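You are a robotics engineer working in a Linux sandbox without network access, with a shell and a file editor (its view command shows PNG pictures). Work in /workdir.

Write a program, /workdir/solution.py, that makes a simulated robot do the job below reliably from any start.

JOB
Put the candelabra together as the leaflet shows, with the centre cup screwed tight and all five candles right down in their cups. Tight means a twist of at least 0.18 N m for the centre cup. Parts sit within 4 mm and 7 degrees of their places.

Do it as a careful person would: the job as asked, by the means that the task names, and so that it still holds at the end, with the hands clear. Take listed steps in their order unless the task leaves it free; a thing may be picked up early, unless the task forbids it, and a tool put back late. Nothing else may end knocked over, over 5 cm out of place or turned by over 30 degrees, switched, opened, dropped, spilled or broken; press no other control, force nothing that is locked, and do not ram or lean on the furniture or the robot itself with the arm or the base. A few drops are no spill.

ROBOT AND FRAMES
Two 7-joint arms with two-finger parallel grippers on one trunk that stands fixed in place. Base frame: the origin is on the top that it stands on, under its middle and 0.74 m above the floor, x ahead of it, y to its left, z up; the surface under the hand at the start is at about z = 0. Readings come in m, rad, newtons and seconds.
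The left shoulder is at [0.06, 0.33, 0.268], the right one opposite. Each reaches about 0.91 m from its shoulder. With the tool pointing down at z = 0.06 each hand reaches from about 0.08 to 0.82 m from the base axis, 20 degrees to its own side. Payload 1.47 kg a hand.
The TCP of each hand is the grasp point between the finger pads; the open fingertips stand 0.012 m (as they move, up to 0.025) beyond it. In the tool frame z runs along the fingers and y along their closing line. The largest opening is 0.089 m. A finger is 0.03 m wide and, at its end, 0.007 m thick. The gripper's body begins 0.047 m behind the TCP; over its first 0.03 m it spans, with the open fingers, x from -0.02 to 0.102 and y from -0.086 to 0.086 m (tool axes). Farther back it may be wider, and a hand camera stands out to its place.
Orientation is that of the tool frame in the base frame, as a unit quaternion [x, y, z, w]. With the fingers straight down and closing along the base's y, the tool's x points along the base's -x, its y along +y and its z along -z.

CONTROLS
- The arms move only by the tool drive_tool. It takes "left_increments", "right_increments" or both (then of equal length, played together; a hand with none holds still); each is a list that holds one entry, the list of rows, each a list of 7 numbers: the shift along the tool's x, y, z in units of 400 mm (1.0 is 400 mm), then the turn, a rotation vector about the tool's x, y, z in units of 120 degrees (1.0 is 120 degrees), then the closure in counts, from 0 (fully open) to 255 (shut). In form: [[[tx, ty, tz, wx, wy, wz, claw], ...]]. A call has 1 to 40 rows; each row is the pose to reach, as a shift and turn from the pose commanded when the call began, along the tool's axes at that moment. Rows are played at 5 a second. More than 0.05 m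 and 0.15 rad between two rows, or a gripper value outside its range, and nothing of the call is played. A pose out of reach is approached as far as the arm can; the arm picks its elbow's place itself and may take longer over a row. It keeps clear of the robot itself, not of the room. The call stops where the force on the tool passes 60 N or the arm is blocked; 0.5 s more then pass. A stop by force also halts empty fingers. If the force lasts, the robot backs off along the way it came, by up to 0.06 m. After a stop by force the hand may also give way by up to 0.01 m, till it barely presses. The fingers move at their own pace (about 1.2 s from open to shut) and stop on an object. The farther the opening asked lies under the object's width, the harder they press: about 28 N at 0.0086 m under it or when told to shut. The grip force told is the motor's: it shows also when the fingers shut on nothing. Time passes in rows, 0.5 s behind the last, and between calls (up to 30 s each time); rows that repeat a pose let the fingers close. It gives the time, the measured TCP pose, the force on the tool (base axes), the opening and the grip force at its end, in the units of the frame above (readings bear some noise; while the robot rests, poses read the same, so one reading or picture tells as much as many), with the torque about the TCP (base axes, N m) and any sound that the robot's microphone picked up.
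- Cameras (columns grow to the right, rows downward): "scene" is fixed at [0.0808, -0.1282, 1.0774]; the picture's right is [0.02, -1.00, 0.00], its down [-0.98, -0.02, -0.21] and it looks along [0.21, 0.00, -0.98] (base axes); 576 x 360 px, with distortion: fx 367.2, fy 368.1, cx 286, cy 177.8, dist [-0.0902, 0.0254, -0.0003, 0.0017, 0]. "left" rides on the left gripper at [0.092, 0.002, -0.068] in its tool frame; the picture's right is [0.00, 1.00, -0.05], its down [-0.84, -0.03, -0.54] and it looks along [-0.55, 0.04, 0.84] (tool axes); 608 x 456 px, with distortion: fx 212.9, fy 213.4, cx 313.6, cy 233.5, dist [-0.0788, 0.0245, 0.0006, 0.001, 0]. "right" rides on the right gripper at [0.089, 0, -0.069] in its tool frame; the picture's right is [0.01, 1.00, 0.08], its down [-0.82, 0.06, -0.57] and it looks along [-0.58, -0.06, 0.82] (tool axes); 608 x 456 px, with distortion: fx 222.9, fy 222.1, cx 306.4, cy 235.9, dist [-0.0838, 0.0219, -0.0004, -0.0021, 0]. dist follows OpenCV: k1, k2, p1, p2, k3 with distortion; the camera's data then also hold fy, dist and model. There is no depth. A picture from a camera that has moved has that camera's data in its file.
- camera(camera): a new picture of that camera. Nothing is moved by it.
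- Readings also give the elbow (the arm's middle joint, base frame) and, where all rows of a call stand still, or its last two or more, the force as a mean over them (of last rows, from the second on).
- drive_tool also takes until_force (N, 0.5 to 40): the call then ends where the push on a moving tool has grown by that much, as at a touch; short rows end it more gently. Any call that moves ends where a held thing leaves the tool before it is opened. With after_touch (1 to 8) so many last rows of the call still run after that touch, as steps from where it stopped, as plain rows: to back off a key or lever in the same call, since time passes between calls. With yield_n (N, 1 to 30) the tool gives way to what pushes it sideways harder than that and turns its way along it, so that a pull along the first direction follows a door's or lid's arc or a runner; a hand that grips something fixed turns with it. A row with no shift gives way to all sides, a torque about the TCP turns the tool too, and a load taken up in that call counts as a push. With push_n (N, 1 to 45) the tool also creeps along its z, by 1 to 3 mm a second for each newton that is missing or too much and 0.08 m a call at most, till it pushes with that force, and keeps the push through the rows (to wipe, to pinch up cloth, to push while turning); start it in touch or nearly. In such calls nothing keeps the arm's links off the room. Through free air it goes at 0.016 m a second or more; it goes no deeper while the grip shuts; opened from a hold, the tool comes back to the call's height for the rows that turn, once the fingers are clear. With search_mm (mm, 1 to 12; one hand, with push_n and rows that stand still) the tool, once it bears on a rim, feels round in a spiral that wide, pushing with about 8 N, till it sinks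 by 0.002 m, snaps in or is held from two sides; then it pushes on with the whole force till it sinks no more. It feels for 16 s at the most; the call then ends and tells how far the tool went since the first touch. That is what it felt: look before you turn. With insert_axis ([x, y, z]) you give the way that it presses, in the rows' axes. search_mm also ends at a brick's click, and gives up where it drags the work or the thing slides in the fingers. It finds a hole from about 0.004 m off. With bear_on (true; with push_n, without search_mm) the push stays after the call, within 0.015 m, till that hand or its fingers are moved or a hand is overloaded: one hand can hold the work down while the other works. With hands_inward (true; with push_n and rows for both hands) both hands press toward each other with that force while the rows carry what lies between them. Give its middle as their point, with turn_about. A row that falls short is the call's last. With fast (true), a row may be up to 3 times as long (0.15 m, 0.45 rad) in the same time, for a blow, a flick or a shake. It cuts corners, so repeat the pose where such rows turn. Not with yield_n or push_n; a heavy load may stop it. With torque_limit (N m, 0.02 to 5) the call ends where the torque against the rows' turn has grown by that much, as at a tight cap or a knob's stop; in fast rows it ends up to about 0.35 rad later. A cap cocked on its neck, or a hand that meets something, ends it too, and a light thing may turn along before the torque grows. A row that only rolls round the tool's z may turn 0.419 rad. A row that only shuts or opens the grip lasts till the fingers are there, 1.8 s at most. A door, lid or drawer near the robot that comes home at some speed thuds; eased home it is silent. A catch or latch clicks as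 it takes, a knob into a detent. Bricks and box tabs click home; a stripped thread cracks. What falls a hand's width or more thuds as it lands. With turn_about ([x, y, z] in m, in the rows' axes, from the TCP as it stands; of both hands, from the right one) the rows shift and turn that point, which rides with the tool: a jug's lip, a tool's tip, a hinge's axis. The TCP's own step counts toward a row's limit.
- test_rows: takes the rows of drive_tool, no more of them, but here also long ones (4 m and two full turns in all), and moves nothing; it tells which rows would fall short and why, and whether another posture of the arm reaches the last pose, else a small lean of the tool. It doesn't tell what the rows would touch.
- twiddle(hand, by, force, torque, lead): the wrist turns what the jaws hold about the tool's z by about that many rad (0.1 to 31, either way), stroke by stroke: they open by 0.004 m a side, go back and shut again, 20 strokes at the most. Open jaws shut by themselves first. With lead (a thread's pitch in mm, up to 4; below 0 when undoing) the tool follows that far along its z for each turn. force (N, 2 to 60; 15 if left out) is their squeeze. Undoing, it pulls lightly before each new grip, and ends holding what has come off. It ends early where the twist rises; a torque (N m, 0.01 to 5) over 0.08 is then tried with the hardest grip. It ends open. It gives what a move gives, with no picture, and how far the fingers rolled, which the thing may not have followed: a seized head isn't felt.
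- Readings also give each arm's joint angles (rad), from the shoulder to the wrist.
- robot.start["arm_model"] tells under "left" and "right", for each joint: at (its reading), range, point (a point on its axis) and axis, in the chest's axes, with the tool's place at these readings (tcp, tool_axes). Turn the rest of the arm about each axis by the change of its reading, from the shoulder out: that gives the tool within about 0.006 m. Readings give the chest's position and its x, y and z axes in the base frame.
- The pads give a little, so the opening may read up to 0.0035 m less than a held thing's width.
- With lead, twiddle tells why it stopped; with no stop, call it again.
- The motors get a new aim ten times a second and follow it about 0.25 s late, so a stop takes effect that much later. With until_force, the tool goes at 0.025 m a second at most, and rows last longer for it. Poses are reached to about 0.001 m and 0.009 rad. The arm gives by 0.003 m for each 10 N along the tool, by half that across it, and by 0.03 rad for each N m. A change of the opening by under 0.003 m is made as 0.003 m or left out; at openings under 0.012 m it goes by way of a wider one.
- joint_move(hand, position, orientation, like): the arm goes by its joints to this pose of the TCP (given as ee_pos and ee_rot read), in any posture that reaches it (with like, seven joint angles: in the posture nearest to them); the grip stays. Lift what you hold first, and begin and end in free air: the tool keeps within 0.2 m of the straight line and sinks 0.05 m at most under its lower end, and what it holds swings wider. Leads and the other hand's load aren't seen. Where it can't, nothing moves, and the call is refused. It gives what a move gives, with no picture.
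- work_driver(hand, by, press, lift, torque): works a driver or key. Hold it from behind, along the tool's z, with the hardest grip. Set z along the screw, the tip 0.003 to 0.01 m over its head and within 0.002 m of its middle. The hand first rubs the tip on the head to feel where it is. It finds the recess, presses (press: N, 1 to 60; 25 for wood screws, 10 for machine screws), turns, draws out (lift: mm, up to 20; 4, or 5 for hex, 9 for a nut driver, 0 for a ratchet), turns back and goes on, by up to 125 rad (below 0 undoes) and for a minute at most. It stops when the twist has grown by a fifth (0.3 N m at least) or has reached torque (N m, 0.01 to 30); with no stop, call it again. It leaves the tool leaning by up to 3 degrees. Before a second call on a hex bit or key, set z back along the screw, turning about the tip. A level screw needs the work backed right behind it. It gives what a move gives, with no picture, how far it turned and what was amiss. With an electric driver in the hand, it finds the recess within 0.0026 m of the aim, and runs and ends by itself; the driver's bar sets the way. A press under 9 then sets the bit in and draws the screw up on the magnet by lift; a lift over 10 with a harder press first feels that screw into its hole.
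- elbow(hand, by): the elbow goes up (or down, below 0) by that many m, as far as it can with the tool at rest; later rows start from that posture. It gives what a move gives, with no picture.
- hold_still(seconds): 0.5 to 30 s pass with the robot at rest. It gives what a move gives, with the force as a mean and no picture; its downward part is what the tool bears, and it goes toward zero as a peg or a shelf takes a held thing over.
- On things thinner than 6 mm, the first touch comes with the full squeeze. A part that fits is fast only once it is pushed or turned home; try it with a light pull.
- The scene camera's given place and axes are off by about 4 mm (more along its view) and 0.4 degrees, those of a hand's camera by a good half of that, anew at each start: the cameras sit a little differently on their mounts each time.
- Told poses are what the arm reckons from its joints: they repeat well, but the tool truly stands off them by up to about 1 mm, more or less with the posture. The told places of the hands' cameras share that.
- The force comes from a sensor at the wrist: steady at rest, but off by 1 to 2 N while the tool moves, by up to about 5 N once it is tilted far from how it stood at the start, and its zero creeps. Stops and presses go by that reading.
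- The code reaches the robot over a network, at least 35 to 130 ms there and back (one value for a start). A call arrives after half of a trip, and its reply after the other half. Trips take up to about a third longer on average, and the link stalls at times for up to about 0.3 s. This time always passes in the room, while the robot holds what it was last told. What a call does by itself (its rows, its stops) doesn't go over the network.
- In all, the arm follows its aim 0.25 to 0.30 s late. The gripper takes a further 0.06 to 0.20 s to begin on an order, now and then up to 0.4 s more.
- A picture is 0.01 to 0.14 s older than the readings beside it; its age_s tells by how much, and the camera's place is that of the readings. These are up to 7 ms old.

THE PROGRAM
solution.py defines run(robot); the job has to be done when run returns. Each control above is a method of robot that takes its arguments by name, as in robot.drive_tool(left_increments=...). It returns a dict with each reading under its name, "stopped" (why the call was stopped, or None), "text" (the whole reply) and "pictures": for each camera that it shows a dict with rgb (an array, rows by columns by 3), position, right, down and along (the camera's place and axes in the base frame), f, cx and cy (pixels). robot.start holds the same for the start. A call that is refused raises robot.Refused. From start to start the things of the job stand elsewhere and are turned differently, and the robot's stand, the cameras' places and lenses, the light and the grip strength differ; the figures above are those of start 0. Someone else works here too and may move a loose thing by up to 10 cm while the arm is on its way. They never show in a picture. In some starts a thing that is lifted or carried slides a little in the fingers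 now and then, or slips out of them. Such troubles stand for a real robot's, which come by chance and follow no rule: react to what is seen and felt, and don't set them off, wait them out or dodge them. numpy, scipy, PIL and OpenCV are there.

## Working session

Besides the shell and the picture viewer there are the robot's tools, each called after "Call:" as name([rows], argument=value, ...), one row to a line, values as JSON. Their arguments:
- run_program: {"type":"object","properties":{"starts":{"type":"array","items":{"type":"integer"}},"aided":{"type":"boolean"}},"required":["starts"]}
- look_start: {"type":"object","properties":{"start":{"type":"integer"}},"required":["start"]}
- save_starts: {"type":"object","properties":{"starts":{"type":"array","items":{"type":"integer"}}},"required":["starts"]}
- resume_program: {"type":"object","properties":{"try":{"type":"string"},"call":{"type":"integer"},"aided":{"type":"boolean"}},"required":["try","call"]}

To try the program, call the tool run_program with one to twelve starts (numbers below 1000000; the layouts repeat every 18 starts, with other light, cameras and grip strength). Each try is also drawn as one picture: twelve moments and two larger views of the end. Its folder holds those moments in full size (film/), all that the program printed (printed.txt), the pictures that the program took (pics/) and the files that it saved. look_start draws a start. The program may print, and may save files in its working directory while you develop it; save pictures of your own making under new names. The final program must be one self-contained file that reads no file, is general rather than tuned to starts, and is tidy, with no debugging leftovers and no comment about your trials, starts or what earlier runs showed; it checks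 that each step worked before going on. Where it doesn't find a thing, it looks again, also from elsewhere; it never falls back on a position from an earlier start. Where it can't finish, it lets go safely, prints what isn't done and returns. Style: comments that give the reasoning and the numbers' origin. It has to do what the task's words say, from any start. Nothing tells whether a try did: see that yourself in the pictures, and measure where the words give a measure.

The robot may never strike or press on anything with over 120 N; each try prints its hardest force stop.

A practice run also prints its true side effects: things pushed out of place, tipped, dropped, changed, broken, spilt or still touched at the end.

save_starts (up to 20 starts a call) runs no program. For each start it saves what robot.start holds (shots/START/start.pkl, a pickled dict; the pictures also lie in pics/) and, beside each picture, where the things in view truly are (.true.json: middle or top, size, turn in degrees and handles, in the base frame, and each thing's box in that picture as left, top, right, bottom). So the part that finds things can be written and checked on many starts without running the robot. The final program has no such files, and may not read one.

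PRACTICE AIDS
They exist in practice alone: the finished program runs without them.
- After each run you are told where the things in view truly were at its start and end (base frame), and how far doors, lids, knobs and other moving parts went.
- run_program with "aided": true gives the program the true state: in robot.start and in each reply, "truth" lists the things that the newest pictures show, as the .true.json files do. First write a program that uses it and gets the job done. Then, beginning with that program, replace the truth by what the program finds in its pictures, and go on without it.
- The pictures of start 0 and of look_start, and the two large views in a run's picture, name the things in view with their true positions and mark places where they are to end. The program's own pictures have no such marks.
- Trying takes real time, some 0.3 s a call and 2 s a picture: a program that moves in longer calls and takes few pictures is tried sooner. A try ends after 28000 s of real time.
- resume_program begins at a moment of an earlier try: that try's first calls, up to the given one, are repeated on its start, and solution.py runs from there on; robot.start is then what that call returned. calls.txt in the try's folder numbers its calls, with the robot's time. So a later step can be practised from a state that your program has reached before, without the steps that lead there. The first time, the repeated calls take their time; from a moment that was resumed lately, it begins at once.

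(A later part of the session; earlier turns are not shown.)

```bash
cd /workdir && cat src/p3_room.py src/p4_find.py
```

```text
# ---------------------------------------------------------------------------
# The table and what stands on it
# ---------------------------------------------------------------------------

class Table:
    """Wherever a camera has seen cloth, the sight line is free. All else counts as taken."""

    CELL = 0.01
    TALLEST = 0.28  # the leaflet, at 0.265, is the tallest thing on the table

    def __init__(self):
        self.level = 0.0
        self.xs, self.ys = 0.35 + span(0.75, self.CELL), span(1.0, self.CELL)  # all that the arms reach
        self.cells = lattice(self.xs, self.ys, [0.0])
        self.heights = np.full(len(self.cells), self.TALLEST)
        self.edges = None

    def carve(self, view):
        for height in np.arange(0, self.TALLEST - 0.01, 0.02):
            open_cells = np.flatnonzero(self.heights > height)
            pixels = view.project(self.cells[open_cells] + (self.level + height) * Z)
            framed = view.frames(pixels)
            column, row = pixels[framed].round().astype(int).T
            self.heights[open_cells[framed][view.cloth[row, column] > 0]] = height
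        bare = ndimage.binary_opening((self.heights == 0).reshape(len(self.xs), -1), np.ones((4, 4)))
        self.edges = ConvexHull(self.cells[bare.ravel(), :2]).equations

    def inset(self, points, walls_only=False):
        """How far points lie within the table's outline. Any side may be a wall, but for those behind the robot."""
        edges = self.edges[self.edges[:, 0] > -0.3] if walls_only else self.edges
        return -(points[..., :2] @ edges[:, :2].T + edges[:, 2]).max(-1)

    def claim(self, thing):
        """Take a recognised part off the map; from now on its own shape stands for it."""
        # A standing candle has its block, 24 mm high, for up to 45 mm round it.
        in_block = thing.shape is CANDLE and thing.pose[2, 2] > 0.9
        close = np.flatnonzero(norm((self.cells - thing.middle)[:, :2]) < 0.2)
        close = close[cKDTree(thing.cloud[:, :2]).query(self.cells[close, :2])[0] < (0.045 if in_block else 0.025)]
        self.heights[close] = np.minimum(self.heights[close], 0.024 * in_block)

    def clutter(self):
        """Surface points of all that the map holds."""
        heights = self.heights * (self.inset(self.cells) > 0)
        lowest = ndimage.minimum_filter(heights.reshape(len(self.xs), -1), 3).ravel()
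        layers = [self.cells[(lowest < z) & (z < heights)] + z * Z for z in np.arange(0.01, self.TALLEST, 0.02)]
        return np.concatenate(layers + [(self.cells + heights[:, None] * Z)[heights > 0]]) + self.level * Z


# ---------------------------------------------------------------------------
# The arms
# ---------------------------------------------------------------------------

DOWN = turn(Y, np.pi)
ROW_SHIFT, ROW_TURN = 0.02, 0.1  # an easy pace, at 5 rows a second


class Trouble(Exception):
    """A step did not work out."""


class Hopeless(Exception):
    """Trying again is of no use."""


def pinch(gap, margin):
    """A cost that is 0 with the margin kept and 1 at touch."""
    return (1 - gap / margin).clip(0, None) ** 2


def straight(start, goal, step):
    """Poses a row apart, from start (left out) to goal."""
    move = inv(start) @ goal
    rows = int(max(norm(place(move)) / step, norm(rotvec(move)) / ROW_TURN)) + 1
    shares = np.arange(1, rows + 1) / rows
    return start @ shift(shares[:, None] * place(move)) @ turn(rotvec(move), shares)


def legs(a, b, step):
    """Joint angles from a (left out) to b; the last joint has a short lever and may go thrice as far."""
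    return np.linspace(a, b, int(np.ceil((abs(b - a) / (1, 1, 1, 1, 1, 1, 3)).max() / step)) + 1)[1:]


class Arm:
    def __init__(self, robot, name):
        self.robot, self.name, self.reading = robot, name, robot.start
        model, chest = robot.start["arm_model"][name], shift(robot.start["chest position"])
        chest[:3, :3] = np.transpose(robot.start["chest axes"])
        self.rest, self.range = np.array(model["at"]), np.array(model["range"])
        self.pivots, self.axes = carry(chest, np.array(model["point"])), unit(np.array(model["axis"]) @ chest[:3, :3].T)
        self.rest_tool = shift(model["tcp"])
        self.rest_tool[:3, :3] = np.transpose(model["tool_axes"])
        self.rest_tool = chest @ self.rest_tool
        self.shoulder = self.pivots[0]
        self.mount = Mount()
        self.aim, self.claw = self.pose, 0
        self.held, self.grip = None, None  # the thing in the hand, and its pose in the tool frame
        self.first_view = self.look()
        self.eye = carry(inv(self.pose), self.first_view.eye)

    def read(self, what):
        return np.array(self.reading[f"{self.name}_{what}"], float)

    @property
    def pose(self):
        return shift(self.read("ee_pos")) @ turn(Rotation.from_quat(self.read("ee_rot")).as_rotvec())

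    @property
    def opening(self):
        return float(self.read("opening"))

    def look(self):
        picture = self.robot.camera(camera=self.name)["pictures"][self.name]
        return View(picture, self.mount, self.pose, self.opening)

    def chain(self, angles):
        """Tool poses, joint pivots and joint axes for rows of joint angles."""
        pose, pivots, axes = shift(0 * angles[:, :3]), [], []
        for pivot, axis, angle in zip(self.pivots, self.axes, (angles - self.rest).T):
            pivots.append(pose[:, :3, :3] @ pivot + place(pose))
            axes.append(pose[:, :3, :3] @ axis)
            pose = pose @ about(pivot, turn(axis, angle))
        return pose @ self.rest_tool, np.stack(pivots, 1), np.stack(axes, 1)

    def solve(self, poses):
        """Joint angles for tool poses with the elbow up (third joint at 0), and by how much they miss."""
        bearing = heading(place(poses) - 0.25 * poses[:, :3, 2] - self.shoulder)
        side = np.sign(self.axes[0, 2])  # the arms mirror each other
        angles = np.tile([0, 0, 0, 1.2, 0, 1.2, 0.0], (len(poses), 1))
        angles[:, 0] = side * bearing
        angles[:, 6] = side * (bearing - heading(poses[:, :3, 1]) - np.pi / 2)
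        for _ in range(14):
            tool, pivots, axes = self.chain(angles)
            error = np.hstack([place(poses) - place(tool), 0.3 * rotvec(poses @ inv(tool))])
            jacobian = np.dstack([np.cross(axes, place(tool)[:, None] - pivots), 0.3 * axes])
            jacobian[:, 2] = 0
            step = (jacobian @ np.linalg.solve(jacobian.swapaxes(1, 2) @ jacobian + 1e-4 * np.eye(6), error[..., None]))[..., 0]
            angles += step / np.maximum(1, abs(step).max(1, keepdims=True) / 0.4)
        return wrap(angles), norm(error)

    def balls(self, angles):
        """The arm as spheres (x, y, z, radius): upper arm and elbow, forearm and wrist, hand, camera."""
        tool, pivots, _ = self.chain(angles)
        shoulder, elbow, wrist, flange = pivots[:, 0], pivots[:, 3], pivots[:, 5], pivots[:, 6]
        eye = tool[:, :3, :3] @ self.eye + place(tool)
        spheres = [(a + share * (b - a), radius) for a, b, sizes in (
            (shoulder, elbow, {0: 0.11, 0.35: 0.08, 0.7: 0.09, 1: 0.11}),
            (elbow, wrist, {0.25: 0.08, 0.5: 0.06, 0.75: 0.06, 1: 0.07}),
            (flange, place(tool), {-0.6: 0.06, 0: 0.06, 0.5: 0.08, 0.9: 0.05})) for share, radius in sizes.items()]
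        return np.stack([np.c_[centre, np.full(len(angles), radius)] for centre, radius in spheres + [(eye, 0.035)]], 1)

    def note(self, reading, aim=None):
        """Take in a reply. Tells why the arm stopped early, or None."""
        self.reading = reading
        # Rows count from the commanded pose, which the motors follow in steps of 1 mm and 0.5 degrees.
        # Keeping track of it avoids adding up these roundings.
        self.aim = self.pose if aim is None or self.miss(aim) > 4 * MM else aim
        if self.held:
            self.held.pose = self.pose @ self.grip
        return reading["stopped"]

    def miss(self, goal):
        """How far the tool is from a pose; a turn counts as at 0.1 m from the TCP."""
        error = inv(self.pose) @ goal
        return np.maximum(norm(place(error)), 0.1 * norm(rotvec(error)))

    def drive(self, poses, **options):
        moves = inv(self.aim) @ poses
        rows = np.c_[place(moves) / 0.4, rotvec(moves) / (120 * DEG), np.full(len(moves), self.claw)]
        return self.note(self.robot.drive_tool(**{f"{self.name}_increments": [rows.tolist()]}, **options), poses[-1])

    def move(self, goal):
        if self.drive(np.concatenate([straight(self.aim, goal, ROW_SHIFT), [goal]])) or self.miss(goal) > 5 * MM:
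            raise Trouble(f"the {self.name} hand was held up")

    def feel(self, goal, force, step=4 * MM):
        """Move toward a pose till the push has grown by so many newtons. Tells whether it did."""
        start, way = self.aim, place(goal) - place(self.aim)
        if not self.drive(straight(start, goal, max(step, norm(way) / 39)), until_force=force):
            return False
        self.aim = shift(unit(way) * (unit(way) @ (place(self.pose) - place(goal)))) @ goal
        return True

    def swing(self, goal, angles):
        try:
            stopped = self.note(self.robot.joint_move(
                hand=self.name, position=place(goal).tolist(), like=angles.tolist(),
                orientation=Rotation.from_matrix(goal[:3, :3]).as_quat().tolist()), goal)
        except self.robot.Refused as refusal:
            stopped = str(refusal)
        if stopped:
            raise Trouble(f"the {self.name} arm did not get there: {stopped}")

    def open_to(self, opening):
        self.claw = int(np.clip(255 * (1 - opening / WIDEST), 0, 255))
        self.drive(np.array([self.aim] * 2))


class Planner:
    """Moves the arms clear of the table, the things on it and each other."""

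    def __init__(self, robot):
        self.robot, self.table, self.things = robot, Table(), []
        self.arms = [Arm(robot, name) for name in ("left", "right")]
        for view in [View(robot.start["pictures"]["scene"], Mount())] + [arm.first_view for arm in self.arms]:
            self.table.carve(view)

    def other(self, arm):
        return self.arms[arm is self.arms[0]]

    def obstacles(self, skip=()):
        return np.concatenate([self.table.clutter()] + [thing.cloud for thing in self.things if thing not in skip])

    def judge(self, arm, opening, points, alone=False):
        """A function that gives the risk of tool poses: 0 is easy, from 1 on something touches or is out of reach.

        points are the obstacles on the table; alone leaves out the other arm, which will make room.
        """
        boxes = hand_boxes(opening)
        if arm.held:
            load = carry(arm.grip, arm.held.shape.cloud)
            boxes = np.concatenate([boxes, [[load.min(0), load.max(0)]]])
        corners = np.concatenate([lattice(*box.T) for box in boxes])
        tree = cKDTree(points)
        # The camera pole at the origin and the arms' columns are higher than the table's map.
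        balls = [(0, 0, z, 0.05) for z in np.arange(0.05, 0.9, 0.05)]
        balls += [(*a.shoulder[:2], z, 0.065) for a in self.arms for z in np.arange(0.05, 0.3, 0.05)]
        rival = self.other(arm).balls(self.other(arm).read("joint angles")[None])[0]
        balls = np.vstack([balls, rival[:1] if alone else rival])

        def gap(local):
            beyond = np.maximum(boxes[:, None, 0] - local, local - boxes[:, None, 1])
            return (norm(beyond.clip(0, None)) + beyond.max(-1).clip(None, 0)).min(0)

        def risk(poses, angles=None):
            angles, miss = arm.solve(poses) if angles is None else (angles, 0)
            # Near a joint's end the elbow swings out; a stretched elbow or straight wrist is singular.
            spare = np.minimum(angles - arm.range[:, 0], arm.range[:, 1] - angles)
            cost = (pinch(spare, 0.45).sum(1) + pinch(2.75 - angles[:, 3], 0.4) + pinch(angles[:, 5] - 0.1, 0.4)
                    + pinch(2.2 - abs(angles[:, 4]), 0.7) + np.minimum(miss / MM, 10))
            links, outer = arm.balls(angles)[:, 2:9], carry(poses, corners)
            cost += pinch((norm(links[:, :, None, :3] - balls[:, :3]) - links[..., 3:] - balls[:, 3])[:, 2:].min((1, 2)), 0.03)
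            cost += pinch((tree.query(links[..., :3], distance_upper_bound=0.15)[0] - links[..., 3])[:, 2:].min(1), 0.03)
            cost += pinch((self.table.inset(links, walls_only=True) - links[..., 3]).min(1) + 0.02, 0.04)
            cost += pinch(self.table.inset(outer).min(1) + 0.01, 0.04) + pinch(outer[..., 2].min(1) - self.table.level, 1.5 * MM)
            for index in np.flatnonzero(cost < 5):
                pose = poses[index]
                near = points[((points > outer[index].min(0) - 0.02) & (points < outer[index].max(0) + 0.02)).all(1)]
                cost[index] += pinch(gap(carry(inv(pose), near)).min(initial=1), 0.02)
                cost[index] += pinch((gap(carry(inv(pose), balls[:, :3])) - balls[:, 3]).min(), 0.03)
            return cost

        return risk

    def routes(self, arm, goal):
        """Ways to a goal as lists of joint angles, the plainest and lowest first."""
        ends = np.array([arm.pose, goal])
        now, end = arm.read("joint angles"), arm.solve(ends)[0][1]
        floors = [0] + [z for z in (0.17, 0.23, 0.29, 0.35, 0.42) if z > ends[:, 2, 3].min()]
        # A detour rolls the hand at one spot of the way only, drawn in toward the shoulder and away from walls.
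        for detour, floor in itertools.product([None, *lattice((0.5, 0, 1), (0, 0.1, 0.2))], floors):
            lifts = (floor - ends[:, 2, 3]).clip(0, None)
            corners, miss = arm.solve(shift(lifts[:, None] * Z) @ ends)
            a, b = np.where(lifts[:, None] > 0, corners, [now, end])
            route = [now, a, b, end]
            if detour is not None:
                spot = arm.chain((a + detour[0] * (b - a))[None])[0]
                via, miss = arm.solve(shift(detour[1] * unit((arm.shoulder - place(spot)) * (1, 1, 0))) @ spot)
                route[2:2] = np.r_[via[0, :6], a[6]], np.r_[via[0, :6], b[6]]
            if miss.max() < MM:
                yield route

    def travel(self, arm, goal, yielding=False):
        """Long moves go by the joints: along rows the arm would swing its elbow out as the hand turns."""
        if not yielding:
            self.make_room(arm, goal)
        risk = self.judge(arm, arm.opening, self.obstacles([arm.held]))
        best, least = None, 1
        for route in self.routes(arm, goal):
            angles = np.concatenate([route[:1]] + [legs(a, b, 0.06) for a, b in zip(route, route[1:])])
            risks = risk(arm.chain(angles)[0], angles)
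            worst = risks.max() - max(risks[0], risks[-1])
            if worst < least - 0.05:
                best, least = route, worst
            if least < 0.1:
                break
        if best is None:
            raise Trouble(f"no free way for the {arm.name} hand")
        for angles in np.concatenate([legs(a, b, 1.0) for a, b in zip(best, best[1:])])[:-1]:
            arm.swing(arm.chain(angles[None])[0][0], angles)
        arm.swing(goal, best[-1])

    def make_room(self, arm, goal):
        """Take the other arm away from this one's way to a goal."""
        rival, ends = self.other(arm), np.array([arm.pose, goal])
        ways = [np.linspace(*arm.solve(shift(rise * Z) @ ends)[0], 6) for rise in (0, 0.15)]
        busy = arm.balls(np.concatenate(ways)).reshape(-1, 4)

        def crowding(angles):
            balls = rival.balls(angles)[:, 2:, None]
            return pinch((norm(balls[..., :3] - busy[:, :3]) - balls[..., 3] - busy[:, 3]).min((1, 2)), 0.25)

        now = crowding(rival.read("joint angles")[None])[0]
        if now > 0.2:
            self.park(rival, crowding, now)

    def park(self, arm, crowding, worst):
        """Draw an arm in, high up by its shoulder, where that is less in the way than worst."""
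        bearing, radius, height, roll = lattice(span(140 * DEG, 20 * DEG), (0.23, 0.32), (0.34, 0.5), span(1.6, 1.6)).T
        spots = (shift(arm.shoulder * (1, 1, 0)) @ turn(Z, bearing) @ shift(np.c_[radius, 0 * radius, height])
                 @ turn(Z, np.pi + roll) @ DOWN)
        crowded, risk = crowding(arm.solve(spots)[0]), self.judge(arm, arm.opening, self.obstacles())(spots)
        cost = crowded + risk + 0.3 * height + [0.1 * arm.miss(spot) for spot in spots]
        for index in np.argsort(cost)[:12]:
            if risk[index] < 0.7 and crowded[index] < worst - 0.05:
                with contextlib.suppress(Trouble):
                    return self.travel(arm, spots[index], yielding=True)

    def look_at(self, point, distance, arms=None, bearing=None):
        """A picture of a point from above, by the hand that gets there best; None if neither does.

        With a bearing the camera stands 25 degrees off the vertical to that side.
        """
        yaw, lean, slant = lattice(np.arange(12) * 30 * DEG, (0, 20 * DEG), (15 * DEG, 25 * DEG, 35 * DEG)).T
        # The fingers hide what lies more than 40 degrees from the tool's axis.
        rays = np.c_[-np.sin(slant), 0 * slant, np.cos(slant)]
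        poses = shift(point) @ turn(Z, yaw) @ turn(Y, lean) @ DOWN
        sight = -(poses[:, :3, :3] @ rays[..., None])[..., 0]
        wanted = Z if bearing is None else (turn(Z, bearing) @ turn(Y, 25 * DEG))[:3, 2]
        options = []
        for arm in arms or [arm for arm in self.arms if not arm.held]:
            spots = poses @ shift(-distance * rays - arm.eye)
            risk = self.judge(arm, WIDEST, self.obstacles(), alone=True)(spots)
            cost = risk + 0.5 * norm(sight - wanted) + 0.2 * abs(slant - 25 * DEG) + [0.2 * arm.miss(spot) for spot in spots]
            options += [(cost[i], arm, spots[i]) for i in np.argsort(cost)[:2] if risk[i] < 0.7]
        for _, arm, spot in sorted(options, key=lambda option: option[0]):
            try:
                self.travel(arm, spot)
                if arm.claw:
                    arm.open_to(WIDEST)
            except Trouble:
                continue
            view = arm.look()
            self.table.carve(view)
            return view
        return None


# ---------------------------------------------------------------------------
# Finding the parts
# ---------------------------------------------------------------------------

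UPRIGHT, LYING, INVERTED = np.eye(4), turn(X, np.pi / 2), turn(X, np.pi)
# How each part can rest, and the turn about the vertical after which it looks the same from afar (0: round).
RESTS = {FOOT: [(UPRIGHT, 0)],
         LONG: [(UPRIGHT, np.pi), (LYING, 2 * np.pi)],
         SHORT: [(UPRIGHT, np.pi), (LYING, 2 * np.pi)],
         CANDLE: [(UPRIGHT, 0), (LYING, 2 * np.pi)],
         PAN: [(UPRIGHT, 0), (INVERTED, 0)],
         CUP: [(UPRIGHT, 0), (INVERTED, 0), (LYING, 2 * np.pi)],
         BEAD: [(UPRIGHT, 0), (LYING, np.pi)]}


def rested(shape, poses, level):
    """The poses raised or lowered till the part's lowest point is at that level."""
    return shift((level - carry(poses, shape.points)[..., 2].min(-1))[..., None] * Z) @ poses


def is_red(tints):
    """Wax gives about 0.7 here, brass and silver less than 0.2."""
    return tints[..., 0] - 0.4 * tints[..., 1] > 0.42


def colour(thing, views):
    spots = np.concatenate([sample(np.dstack([view.tints, view.cloth]), view.project(thing.cloud)) for view in views])
    if spots[:, 3].mean() > 0.7:
        return "green"
    tints = np.median(spots[spots[:, 3] < 0.8], 0)
    return "red" if is_red(tints) else "gold" if tints[1] > 0.5 else "silver"  # brass gives about 0.8, silver 0.3


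class Plan:
    """The table from above: where do the pictures agree that something stands, and where something red?"""

    CELL = 0.003

    def __init__(self, table, views):
        xs, ys = 0.38 + span(0.48, self.CELL), span(0.85, self.CELL)
        self.cells = lattice(xs, ys, [table.level]).reshape(len(xs), len(ys), 3)
        within = table.inset(self.cells) > 0
        # One slice cuts all that lies on the table, two more cut standing candles.
        points = self.cells[within] + np.array([0.01, 0.035, 0.09])[:, None, None] * Z
        votes = np.zeros(points.shape)
        for view in views:
            pixels = view.project(points)
            framed = view.frames(pixels)
            column, row = pixels[framed].round().astype(int).T
            votes[framed] += np.c_[np.ones(len(row)), view.cloth[row, column], is_red(view.tints[row, column])]
        bare, red = np.moveaxis(votes[..., 1:] / (votes[..., :1] + 0.1), -1, 0)
        solid = (1 - 2.5 * bare).clip(0, None)
        self.solid, self.red_low, self.red_high = np.zeros((3, len(xs), len(ys)), np.float32)
        self.solid[within], self.red_low[within], self.red_high[within] = solid[0], (solid * red)[0], (solid * red)[1:].min(0)

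    def proposals(self, shape, rest, period, count):
        """Poses at which the part's footprint is best filled and best set off from its surroundings."""
        poses = rested(shape, turn(Z, np.arange(0, period or 1e-3, 0.008 / shape.radius)) @ rest @ shift(-shape.middle), 0)
        half = int(shape.radius / self.CELL) + 8
        # Shadows and blur widen what isn't cloth by about two cells.
        layer, halo = (self.solid, 2.3) if shape is not CANDLE else (self.red_low if period else self.red_high, 1)
        scores = []
        for points in carry(poses, shape.points):
            outside = np.ones((2 * half + 1,) * 2, bool)
            outside[tuple((points[:, :2].T / self.CELL).round().astype(int) + half)] = False
            inner = ndimage.binary_fill_holes(ndimage.distance_transform_edt(outside) <= halo)
            ring = ndimage.binary_dilation(inner, iterations=3) & ~inner
            scores.append(cv2.filter2D(layer, -1, inner / inner.sum() - ring / ring.sum()))
        best = np.max(scores, 0)
        peaks = (best == ndimage.maximum_filter(best, 9)) & (best > 0.1)
        order = np.argsort(-best[peaks])[:count]
        return shift(self.cells[peaks][order]) @ poses[np.argmax(scores, 0)[peaks][order]]


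def fineness(view, point):
    """Pixels to a metre at that point."""
    return view.focal[0] / norm(point - view.eye)


def clearest(thing, views, count):
    """The views that show the thing whole and largest."""
    def merit(view):
        return (view.shows(thing.cloud).mean() - 0.5) * fineness(view, thing.middle) * unit(view.eye - thing.middle)[2]

    merits = np.array([merit(view) for view in views])
    return [views[i] for i in np.argsort(-merits)[:count] if merits[i] > 0]


def seek(group, views, reach, swing=0.0, others=()):
    """Shift the group along the table and turn it about the vertical to where it agrees best, coarse to fine."""
    pixel = 1 / max(fineness(view, group[0].middle) for view in views)
    radius = max(thing.shape.radius for thing in group)
    while reach > 1.5 * pixel:
        step = max(reach / 8, pixel)
        x, y, yaw = lattice(span(reach, step), span(reach, step), span(swing, 2 * step / radius)).T
        motions = shift(np.c_[x, y, 0 * x]) @ about(group[0].middle, turn(Z, yaw))
        best = motions[agreement(group, views, motions, others, blur=0.5 * step / pixel, most=150).argmax()]
        for thing in group:
            thing.pose = best @ thing.pose
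        reach, swing = 1.4 * step, min(swing, 3 * step / radius)


def track(group, views, others, reach, swing=0.0):
    """Fit things that rest on the table anew, near where they were. Tells how well they agree then."""
    seek(group, views, reach, swing, others)
    refine(group, views, [2 * MM, 2 * MM, 0, 0, 0, min(swing, 3 * DEG)], others, reaches=(2.5, 1.5))
    return agreement(group, views, others=others)[0]


def overlap(thing, others):
    """Whether a thing would stand within one of the others."""
    tree = cKDTree(thing.cloud)
    return any(norm(other.middle - thing.middle) < 0.015 or (tree.query(other.cloud)[0] < 3 * MM).sum() > 12
               for other in others if other is not thing)


def candidates(shape, plan, views, others):
    """Things of this shape that the pictures may show, with their agreement, the likeliest first."""
    found = []
    for rest, period in RESTS[shape]:
        for pose in plan.proposals(shape, rest, period, 4 if shape.radius > 0.08 else 20):
            thing = Thing(shape, pose)
            shown = clearest(thing, views, 4)
            if shown and not overlap(thing, others) and colour(thing, shown) == shape.colour:
                seek([thing], shown, 0.012, 0.016 / shape.radius if period else 0)
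                # From afar a pan looks the same either way up; upright is the likelier.
                found.append((agreement([thing], shown)[0] - 0.15 * (rest is INVERTED), thing))
    return sorted(found, key=lambda pair: -pair[0])
```

```bash
cd /workdir && cat src/p5_job.py
```

```text
# ---------------------------------------------------------------------------
# Looking round
# ---------------------------------------------------------------------------

KIT = {LONG: 1, SHORT: 1, PAN: 4, BEAD: 1, CANDLE: 5, CUP: 1}
# The least agreement at which a part counts as seen: well over half of what it gives in its true place.
SEEN = {FOOT: 0.3, LONG: 0.3, SHORT: 0.3, PAN: 0.5, BEAD: 0.42, CANDLE: 0.4, CUP: 0.28}
STUD_TOP = 0.161


def upright(thing):
    return thing.pose[2, 2] > 0.9


def round_from_above(thing):
    return thing.shape not in (LONG, SHORT) and abs(thing.pose[2, 2]) > 0.9


class Lookout(Planner):
    """Finds the parts and keeps their places up to date."""

    def __init__(self, robot):
        super().__init__(robot)
        self.foot, self.built = None, []  # built: the foot and all that is on it

    def survey(self, again=0):
        """Pictures of the whole table; each time again they are taken from other places."""
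        views = []
        for arm in self.arms[::-1]:
            side = np.sign(arm.shoulder[1])
            for row, y in enumerate((0.09, 0.29, 0.5)):
                for x in (0.58, 0.38, 0.18)[::(-1) ** row]:
                    point = np.array([x, side * y, self.table.level])
                    if self.table.inset(point) > 0:
                        bearing = again * 2.1 if again else None
                        views.append(self.look_at(point, 0.4, [arm], bearing) or self.look_at(point, 0.45, None, bearing))
        return [view for view in views if view]

    def circle(self, point, distance, count, arms=None):
        """Pictures of a point from all round."""
        views = (self.look_at(point, distance, arms, bearing) for bearing in np.arange(count) * 2 * np.pi / count)
        return [view for view in views if view]

    def identify(self, thing):
        """Tell from close by how a small part lies, and how well it agrees then."""
        views = self.circle(thing.middle, 0.2, 3)
        best = (0, thing.pose)
        for rest, period in RESTS[thing.shape] if views else ():
            for yaw in np.arange(0, period or 1, np.pi / 3):
                pose = shift(thing.middle) @ turn(Z, yaw) @ rest @ shift(-thing.shape.middle)
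                guess = Thing(thing.shape, rested(thing.shape, pose, self.table.level))
                score = track([guess], views, [t for t in self.things if t is not thing], 0.015, np.pi / 6 * bool(period))
                best = max(best, (score, guess.pose), key=lambda pair: pair[0])
        score, thing.pose = best
        return score

    def find(self, wanted, views):
        """Those parts of the wanted shapes that the pictures show; they join the known things."""
        plan, found = Plan(self.table, views), []
        for shape in dict.fromkeys(wanted):
            count, doubts = wanted.count(shape), 0
            for score, thing in candidates(shape, plan, views, self.things):
                if count == 0 or doubts == 3 or score < SEEN[shape] / 2:
                    break
                if overlap(thing, self.things):
                    continue
                self.things.append(thing)
                if shape is CUP or shape.radius < 0.08 and (score < SEEN[shape] or not upright(thing)):
                    score = self.identify(thing)
                if score < SEEN[shape] or overlap(thing, self.things):
                    self.things.remove(thing)
                    doubts += 1
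                    continue
                self.table.claim(thing)
                found.append(thing)
                count -= 1
        return found

    def calibrate(self, arm, touch):
        """Learn how a hand's camera sits, from pictures all round the foot. A touch on its stud gives the table's level."""
        foot = self.foot
        for _ in range(3):
            views = self.circle(carry(foot.pose, 0.11 * Z), 0.22, 4, [arm])
            if len(views) < 2:
                return
            seek([foot], views, 0.012)
            post = [view.near(carry(foot.pose, 0.122 * Z), 0.03) for view in views]
            for _ in range(2):
                refine([foot], views, [5 * MM, 5 * MM, 5 * MM * touch, 0, 0, 2 * DEG], mount=arm.mount, reaches=(5, 3, 2, 1.5))
                turns = about(foot.middle, turn(Z, span(45 * DEG, DEG)))
                foot.pose = turns[np.argmax([agreement([Thing(FOOT, t @ foot.pose)], post)[0] for t in turns[::3]]) * 3] @ foot.pose
            if min(agreement([foot], [view])[0] for view in views) > SEEN[FOOT]:
                break
            arm.mount.error = np.eye(4)
            self.find_again(foot)
        else:
            raise Trouble("the foot can't be made out clearly")
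        if touch:
            over = shift(carry(foot.pose, (STUD_TOP + fingertip(0)) * Z)) @ turn(Z, heading(arm.pose[:3, 1]) - np.pi / 2) @ DOWN
            self.travel(arm, shift(0.02 * Z) @ over)
            arm.open_to(0)
            if arm.feel(shift(-0.008 * Z) @ over, 2, step=MM):
                self.table.level = place(arm.pose)[2] - fingertip(0) - STUD_TOP
            else:
                self.table.level = foot.pose[2, 3]
            arm.move(shift(0.03 * Z) @ over)
            foot.pose = rested(FOOT, foot.pose, self.table.level)
        refine([foot], views, [2 * MM, 2 * MM, 0, 0, 0, 2 * DEG], mount=arm.mount)

    def find_again(self, thing):
        """Search for a thing that isn't where it was: first close by, then all over the table."""
        group = self.built if thing is self.foot else [thing]
        # While it is sought, it stays among the obstacles.
        last = thing.middle * (1, 1, 0) + self.table.level * Z
        for attempt in range(3):
            views = self.survey(attempt - 1) if attempt else self.circle(last, 0.42, 4)
            self.things = [t for t in self.things if t not in group]
            found = self.find([thing.shape], views)
            self.things = [t for t in self.things if t not in found] + group
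            if found and thing is self.foot:
                motion = shift(place(found[0].pose) - place(thing.pose))
                for part in group:
                    part.pose = motion @ part.pose
                track(group, clearest(thing, views, 4), self.things, 0.006, np.pi / 2 * (len(group) > 1))
                return
            if found:
                thing.pose = found[0].pose
                return
        raise Hopeless(f"the {thing.shape.name} is nowhere to be seen")

    def take_stock(self):
        views = [arm.first_view for arm in self.arms]
        self.table.level = -0.005  # midway in the range that the robot's stand allows
        for again in range(3):
            views = self.survey(again) + views * (again == 0)
            if not self.foot:
                self.built = self.find([FOOT], views)
                if not self.built:
                    continue
                self.foot = self.built[0]
                for arm in sorted(self.arms, key=lambda arm: norm(arm.shoulder - self.foot.middle)):
                    self.calibrate(arm, touch=not any((a.mount.error != np.eye(4)).any() for a in self.arms))
            self.find(self.missing(), views)
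            if not self.missing():
                return
        raise Hopeless("not found: " + ", ".join(shape.name for shape in [FOOT] * (not self.foot) + self.missing()))

    def missing(self):
        return [shape for shape, count in KIT.items() for _ in range(count - sum(t.shape is shape for t in self.things))]

    def sight_stand(self, views):
        """Bring the place of the foot and all on it up to date. Tells whether it is still about there."""
        before = [thing.pose for thing in self.built]
        if track(self.built, views, self.things, 0.012, 6 * DEG * (len(self.built) > 1)) < SEEN[FOOT]:
            for thing, pose in zip(self.built, before):
                thing.pose = pose
            return False
        for thing in self.built:
            if thing.shape in (LONG, SHORT):  # each has 3 degrees of play on the post
                riders = [t for t in self.built if t.shape in (PAN, CANDLE) and abs(carry(inv(thing.pose), t.middle)[0]) > 0.05]
                refine([thing] + riders, views, [0, 0, 0, 0, 0, 2 * DEG], self.things, reaches=(6, 3, 1.5))
        return True


# ---------------------------------------------------------------------------
# Handling the parts
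# ---------------------------------------------------------------------------

# Width between the pads, and the height on the part down to which the fingers reach:
# just clear of the table, of the cup's collar, and of the candles next door.
HOLDS = {LONG: (0.032, 0.003), SHORT: (0.032, 0.003), BEAD: (0.037, 0.003), PAN: (0.055, 0.002),
         CUP: (0.0285, 0.028), CANDLE: (0.021, 0.058)}
PLAY = 0.02  # the jaws open that much wider than the part
# Slants of the tool against a part's axis: to carry it upright, to stand it up, and to carry it lying.
CARRYING, RIGHTING, LAYING = (np.array(angles) * DEG for angles in ((0, 12, -12, 22, -22, 30, -30), (-33, 55, 62), (90, -90)))
STRAIGHT = CARRYING[:1]
HOVER = 0.06


def grasp(shape, slant):
    """The tool's pose in the part's frame. The pads, 30 mm wide, reach 15 mm past the part's axis."""
    width, floor = HOLDS[shape]
    tool, ahead = turn(Y, slant) @ DOWN, -1 if slant > 0 else 1
    corners = carry(tool, lattice((-0.015, 0.015), [0], [fingertip(width)]))
    return shift([ahead * (0.015 - (ahead * corners[:, 0]).max()), 0, floor - corners[:, 2].min()]) @ tool


class Seat:
    """Where a part belongs on another, and how far above that place it comes free."""

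    def __init__(self, part, base, offset, depth):
        self.part, self.base, self.offset, self.depth = part, base, offset, depth

    @property
    def pose(self):
        return self.base.pose @ self.offset


class Handler(Lookout):
    """Chooses hand and grasp, picks parts up and sets them down."""

    def tools(self, shape, poses, slant):
        """Tool poses that hold a part at these poses, raised if the fingers would graze the table."""
        tools = poses @ grasp(shape, slant)
        lowest = carry(tools, lattice((-0.016, 0.016), [0], [fingertip(HOLDS[shape][0])]))[..., 2].min(-1)
        return shift((self.table.level + 0.002 - lowest).clip(0, None)[..., None] * Z) @ tools

    def efforts(self, thing, poses, slants, points=None):
        """For each hand, slant and pose of a thing: the least risk of holding it there, and that pose turned to suit."""
        shape = thing.shape
        points = self.obstacles([thing]) if points is None else points
        turned = poses[:, None] @ turn(Z, np.arange(0, 360, 180 if shape in (LONG, SHORT) else 22.5) * DEG)
        costs = np.zeros((2, len(slants), *turned.shape[:2]))
        for (a, arm), (s, slant) in itertools.product(enumerate(self.arms), enumerate(slants)):
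            risk = self.judge(arm, HOLDS[shape][0] + PLAY, points, alone=True)
            tools = self.tools(shape, turned.reshape(-1, 4, 4), slant)
            cost = 9.0 * ((abs(tools[:, 2, 1]) > 0.15) | (tools[:, 2, 2] > -0.4))  # the jaws close level, from above
            for way in (0 * Z, -HOVER * tools[:, :3, 2], 2 * HOVER * Z):
                left = cost < 2
                if left.any():
                    cost[left] = np.maximum(cost[left], risk((shift(way) @ tools)[left]))
            # Of equally safe grasps, take an upright one near the hand, at an easy distance from the shoulder.
            cost += 0.5 * (1 + tools[:, 2, 2]) ** 0.5 * (slants is CARRYING) + 0.1 * arm.miss(tools)
            cost += 0.3 * abs(norm((place(tools) - arm.shoulder)[:, :2]) - 0.4) + self.doubt * self.chance.random(len(cost))
            costs[a, s] = cost.reshape(len(poses), -1)
        return costs.min(-1), turned[np.arange(len(poses)), costs.argmin(-1)]

    def spots(self, thing, rest):
        """Poses at which a part could be set down, away from the branches and best where both hands reach."""
        shape = thing.shape
        points = lattice(np.arange(0.1, 0.7, 0.04), span(0.68, 0.04), [0])
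        room = cKDTree(self.obstacles([thing])[:, :2]).query(points[:, :2])[0] - shape.radius
        free = (room > 0.015) & (self.table.inset(points) > 0.12) & (norm((points - self.foot.middle)[:, :2]) > 0.19)
        points = points[free][np.argsort((norm(points - 0.3 * X) - 2 * room.clip(0, 0.05))[free])[:16]]
        if len(points) == 0:
            raise Trouble("no room on the table")
        yaws = np.arange(1 if rest is UPRIGHT and shape not in (LONG, SHORT) else 8) * 45 * DEG
        return rested(shape, (shift(points)[:, None] @ turn(Z, yaws) @ rest @ shift(-shape.middle)).reshape(-1, 4, 4), self.table.level)

    def plan(self, seat, aside=False):
        """The next move of a part toward its seat: hand, slant, the part's pose now and at the goal, and if that is the seat."""
        part, here = seat.part, seat.part.pose[None]
        points = self.obstacles([part])
        fitting, seated = self.efforts(part, seat.pose[None], STRAIGHT, points[norm((points - place(seat.pose))[:, :2]) > 0.021])
        moves = []

        def consider(slants, goals, onward, known=None):
            taking, turned = self.efforts(part, here, slants)
            leaving, goals = known or self.efforts(part, goals, slants)
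            total = taking + leaving + onward + 9 * (np.maximum(taking, leaving) > 1.3)
            a, s, g = np.unravel_index(total.argmin(), total.shape)
            moves.append((total.min(), self.arms[a], slants[s], turned[a, s, 0], goals[a, s, g], bool(known)))

        if upright(part) and not aside:
            consider(STRAIGHT, None, 0, (fitting, seated))
        if not moves or moves[0][0] > 0.7:
            # By way of the table, where a hand can take it afresh. Each such stop counts as a risk of 0.4.
            spots = self.spots(part, UPRIGHT)
            onward = (self.efforts(part, spots, STRAIGHT)[0] + fitting).min((0, 1))
            consider(CARRYING if upright(part) else RIGHTING, spots, onward + 0.4)
        if not upright(part) and moves[0][0] > 1.4:
            spots = self.spots(part, LYING)
            consider(LAYING, spots, self.efforts(part, spots, RIGHTING)[0].min((0, 1)) + onward.min() + 0.9)
        cost, *move = min(moves, key=lambda move: move[0])
        if cost > 9:
            raise Trouble(f"neither hand gets at the {part.shape.name}")
        return move

    def check_hold(self, arm):
        """The pads give, so the opening may read up to 3.5 mm under the part's width."""
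        if not -5 * MM < arm.opening - HOLDS[arm.held.shape][0] < 3 * MM:
            raise Trouble(f"the {arm.held.shape.name} is not in the {arm.name} hand as it should be")

    def pick(self, arm, thing, slant):
        shape = thing.shape
        arm.open_to(HOLDS[shape][0] + PLAY)
        for _ in range(3):
            self.travel(arm, self.tools(shape, thing.pose, slant) @ shift(-HOVER * Z))
            before = thing.pose
            if track([thing], [arm.look()], self.things, 0.015, 0 if round_from_above(thing) else 0.01 / shape.radius) < SEEN[shape]:
                thing.pose = before
                self.strays.add(thing)
                raise Trouble(f"the {shape.name} is not where it was")
            if norm(carry(before, shape.cloud) - thing.cloud).max() < 6 * MM:
                break
        tool = self.tools(shape, thing.pose, slant)
        if arm.feel(tool, 5) or arm.miss(tool) > 3 * MM:
            raise Trouble(f"the {arm.name} hand met something on its way to the {shape.name}")
        arm.open_to(0)
        arm.held, arm.grip = thing, inv(arm.pose) @ thing.pose
        arm.grip[1, 3] = 0  # the jaws centre it
        self.check_hold(arm)
        arm.move(shift(HOVER * Z) @ arm.aim)
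        self.check_hold(arm)

    def let_go(self, arm):
        thing, arm.held = arm.held, None
        arm.open_to(HOLDS[thing.shape][0] + PLAY)
        arm.move(arm.aim @ shift(-0.07 * Z))

    def set_down(self, arm, goal):
        thing, tool = arm.held, goal @ inv(arm.grip)
        self.travel(arm, shift(0.03 * Z) @ tool)
        self.check_hold(arm)
        arm.feel(shift(-2 * MM * Z) @ tool, 3, step=1.5 * MM)
        self.let_go(arm)
        thing.pose = goal


# ---------------------------------------------------------------------------
# The job
# ---------------------------------------------------------------------------

TIGHT = 0.28  # N m: half as much again as is asked for, as the reading is good to some 0.03


class Job(Handler):
    def __init__(self, robot):
        super().__init__(robot)
        self.strays = set()  # things that are not where they were last seen
        self.seats, self.tight = [], False
        self.doubt, self.chance = 0.0, np.random.default_rng(0)

    def lay_out(self):
        """The seats in the leaflet's order. Candles go from low to high; of like parts, those by the foot go first."""
        nearest = sorted(self.things, key=lambda thing: norm(thing.middle - self.foot.middle))
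        (long,), (short,), pans, (bead,), candles, (cup,) = ([t for t in nearest if t.shape is shape] for shape in KIT)
        stack = ((long, 0.095, 0), (bead, 0.111, 0), (short, 0.133, np.pi / 2), (cup, 0.149, 0))
        seats = [Seat(part, self.foot, shift(z * Z) @ turn(Z, yaw), STUD_TOP - z) for part, z, yaw in stack]
        sockets = [(long, -0.115), (long, 0.115), (short, -0.085), (short, 0.085)]
        for parts, z in ((pans, 0.0178), (candles, 0.022)):
            seats += [Seat(part, base, shift([x, 0, z]), 0.042 - z) for part, (base, x) in zip(parts, sockets)]
        return seats + [Seat(candles[4], cup, shift(0.026 * Z), 0.02)]

    def rehearse(self):
        """For each seat, the risk of picking its part up once all the earlier ones are in place, and the seat's pose."""
        before, results = [seat.part.pose for seat in self.seats], []
        for seat in self.seats:
            slants = CARRYING if upright(seat.part) else LAYING
            results.append((self.efforts(seat.part, seat.part.pose[None], slants)[0].min(), seat.pose))
            seat.part.pose = seat.pose
        for seat, pose in zip(self.seats, before):
            seat.part.pose = pose
        return results

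    def clear_space(self):
        """Choose the way of the long branch, and move aside what the branches would overhang."""
        options = []
        for _ in range(2):
            self.foot.pose = self.foot.pose @ turn(Z, np.pi / 2)
            options.append((self.rehearse(), self.foot.pose))
        results, self.foot.pose = min(options, key=lambda option: sum(min(risk, 1) for risk, _ in option[0]))
        for seat, (risk, pose) in zip(self.seats, results):
            slants = CARRYING if upright(seat.part) else LAYING
            if risk > self.efforts(seat.part, seat.part.pose[None], slants)[0].min() + 0.4:
                self.persist(self.advance, Seat(seat.part, self.foot, inv(self.foot.pose) @ pose, seat.depth), True)

    def persist(self, step, *arguments):
        """Repeat a step till it reports success, putting things right after each mishap."""
        self.doubt, last = 0.0, None
        for _ in range(10):
            try:
                while self.strays:
                    self.find_again(min(self.strays, key=lambda thing: thing is not self.foot))
                    self.strays.remove(min(self.strays, key=lambda thing: thing is not self.foot))
                if step(*arguments):
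                    return
            except Trouble as trouble:
                last = trouble
                self.free_hands()
                self.doubt += 0.1  # so that another grasp gets its turn
        raise Hopeless(str(last))

    def free_hands(self):
        """Set down what is held, and back the hands away."""
        for arm in self.arms:
            thing = arm.held
            with contextlib.suppress(Trouble):
                if place(arm.pose)[2] < 0.25:
                    arm.move(shift(HOVER * Z) @ arm.pose if thing else arm.pose @ shift(-HOVER * Z))
            if thing and arm.opening < HOLDS[thing.shape][0] / 2:
                arm.held = None
                thing.pose = rested(thing.shape, thing.pose, self.table.level)
                self.strays.add(thing)
            elif thing:
                self.set_down(arm, self.origin)

    def advance(self, seat, aside=False):
        """Bring a part one move nearer to its seat. Tells whether it is there (or aside, if that is asked)."""
        part = seat.part
        arm, slant, part.pose, goal, final = self.plan(seat, aside)
        spin = inv(seat.pose) @ goal
        self.origin = part.pose
        self.pick(arm, part, slant)
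        if not final:
            self.set_down(arm, goal)
            return aside
        self.insert(arm, seat, spin)
        if part.shape is CUP:
            self.screw(arm)
        self.let_go(arm)
        rise = self.gauge(seat, [arm.look()])
        if rise is None:
            self.strays.add(part)
        if rise is None or rise > 2.5 * MM:
            raise Trouble(f"the {part.shape.name} does not sit in its place")
        self.built.append(part)
        return True

    def gauge(self, seat, views):
        """How far above its seat a part is seen; None if it isn't there at all."""
        part = seat.part
        self.sight_stand(views)
        yaw = heading((inv(seat.pose) @ part.pose)[:3, 0])
        part.pose = seat.pose @ turn(Z, yaw)
        rise, yaw = lattice(np.arange(-3 * MM, seat.depth + 4 * MM, MM), span(3 * DEG * (part.shape in (LONG, SHORT)), 0.75 * DEG)).T
        motions = shift(rise[:, None] * Z) @ about(part.middle, turn(Z, yaw))
        part.pose = motions[agreement([part], views, motions, self.things, blur=0.8).argmax()] @ part.pose
        refine([part], views, [0.1 * MM, 0.1 * MM, MM, 0, 0, 0], self.things, reaches=(2, 1.5))
        if agreement([part], views, others=self.things)[0] < 0.25:
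            return None
        rise = (place(part.pose) - place(seat.pose))[2]
        if rise < 2.5 * MM:
            part.pose[:3, 3] = place(seat.pose)
        return rise

    def sight_held(self, arm, view):
        """Measure how the part sits between the pads, where it may have slid or swivelled."""
        thing, tool = arm.held, arm.pose
        pivot = carry(tool, 0.015 * Z)
        x, z, pitch, yaw = lattice(span(6 * MM, 1.5 * MM), np.arange(-3, 13, 1.5) * MM, span(8 * DEG, 4 * DEG),
                                   span(6 * DEG * (thing.shape in (LONG, SHORT)), 2 * DEG)).T
        frame = shift(pivot - place(tool)) @ tool
        motions = frame @ shift(np.c_[x, 0 * x, z]) @ turn(Y, pitch) @ turn(Z, yaw) @ inv(frame)
        slid = Thing(thing.shape, motions[agreement([thing], [view], motions, blur=1.5).argmax()] @ thing.pose)
        swivel = 3 * DEG * (thing.shape in (LONG, SHORT))
        refine([thing], [view], [MM, MM, 0, DEG, 2 * DEG, swivel], frame=frame)
        refine([slid], [view], [MM, MM, MM, DEG, 2 * DEG, swivel], frame=frame)
        if agreement([slid], [view])[0] > agreement([thing], [view])[0] + 0.04:
            thing.pose = slid.pose
        arm.grip = inv(tool) @ thing.pose

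    def insert(self, arm, seat, spin):
        part = arm.held
        for _ in range(3):
            # From straight above, the part hides its seat.
            above = shift((seat.depth + 0.045) * Z) @ seat.pose @ spin @ grasp(part.shape, 0)
            views = []
            for side in (-1, 1):
                self.travel(arm, above @ shift(0.03 * side * Y))
                self.check_hold(arm)
                views.append(arm.look())
            self.sight_held(arm, views[1])
            for view in views:
                view.load = Thing(part.shape, view.tool @ arm.grip)
            self.things.remove(part)
            there = self.sight_stand(views)
            mouth = carry(seat.pose, seat.depth * Z)
            copies = [Thing(thing.shape, thing.pose) for thing in self.built]
            refine(copies, [view.near(mouth, 0.025) for view in views], [MM, MM, MM, 0, 0, 0], reaches=(3, 2, 1.5))
            self.things.append(part)
            if not there:
                self.strays.add(self.foot)
                raise Trouble("the foot is not where it was")
            target = shift(place(copies[0].pose) - place(self.foot.pose)) @ seat.pose @ spin
            home = target @ inv(arm.grip)
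            self.travel(arm, shift((seat.depth + 0.02) * Z) @ home)
            if self.lower(arm, seat, home):
                return
            arm.move(shift((place(above) - place(arm.pose))[2] * Z) @ arm.pose)
        raise Trouble(f"the {part.shape.name} does not go on")

    def lower(self, arm, seat, home):
        """Lower the held part onto its seat, feeling round wherever it rests on a rim. Tells whether it got down."""
        shape = arm.held.shape
        rest = 5.3 * MM * (shape is CUP)  # the cup drops only till its thread begins
        for _ in range(3):
            arm.feel(shift((rest - 3 * MM - (place(arm.pose) - place(home))[2]) * Z) @ arm.aim, 3, step=1.5 * MM)
            self.check_hold(arm)
            if (place(arm.pose) - place(home))[2] < rest + 2.5 * MM:
                return True
            arm.drive(np.array([arm.aim] * 2), push_n=6, search_mm=3, insert_axis=(-arm.aim[2, :3]).tolist())
            arm.aim = arm.pose
            if (place(arm.pose) - place(home))[2] < rest + 2.5 * MM:
                return True
        return False

    def screw(self, arm):
        """Run the cup down with the fingertips' light grip, then tighten it by the wrist's torque reading."""
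        cup, arm.held = arm.held, None
        arm.open_to(HOLDS[CUP][0] + 0.01)
        centred = shift(place(self.foot.pose) * (1, 1, 0) + place(arm.pose) * Z) @ turn(Z, heading(arm.pose[:3, 1]) - np.pi / 2) @ DOWN
        arm.move(centred)
        # The stud is an M8, of 1.25 mm pitch, and takes a good four turns.
        if not any(arm.note(self.robot.twiddle(hand=arm.name, by=4 * np.pi, force=15, lead=1.25, torque=0.08)) for _ in range(4)):
            raise Trouble("the centre cup turns without end")
        idle = arm.read("moment")[2]
        arm.open_to(0)
        for _ in range(15):
            arm.drive(np.array([arm.aim @ turn(Z, 4 * DEG)] * 3))
            if arm.read("moment")[2] - idle > TIGHT:
                self.tight = True
                break
        arm.held, arm.grip = cup, inv(arm.pose) @ cup.pose

    def work(self):
        self.take_stock()
        self.seats = self.lay_out()
        self.clear_space()
        for seat in self.seats:
            self.persist(self.advance, seat)


def run(robot):
    job = Job(robot)
    try:
        job.work()
    except (Trouble, Hopeless) as trouble:
        print("Not done:", trouble)
    for arm in job.arms:
        job.park(arm, lambda angles: np.zeros(len(angles)), 1)
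```

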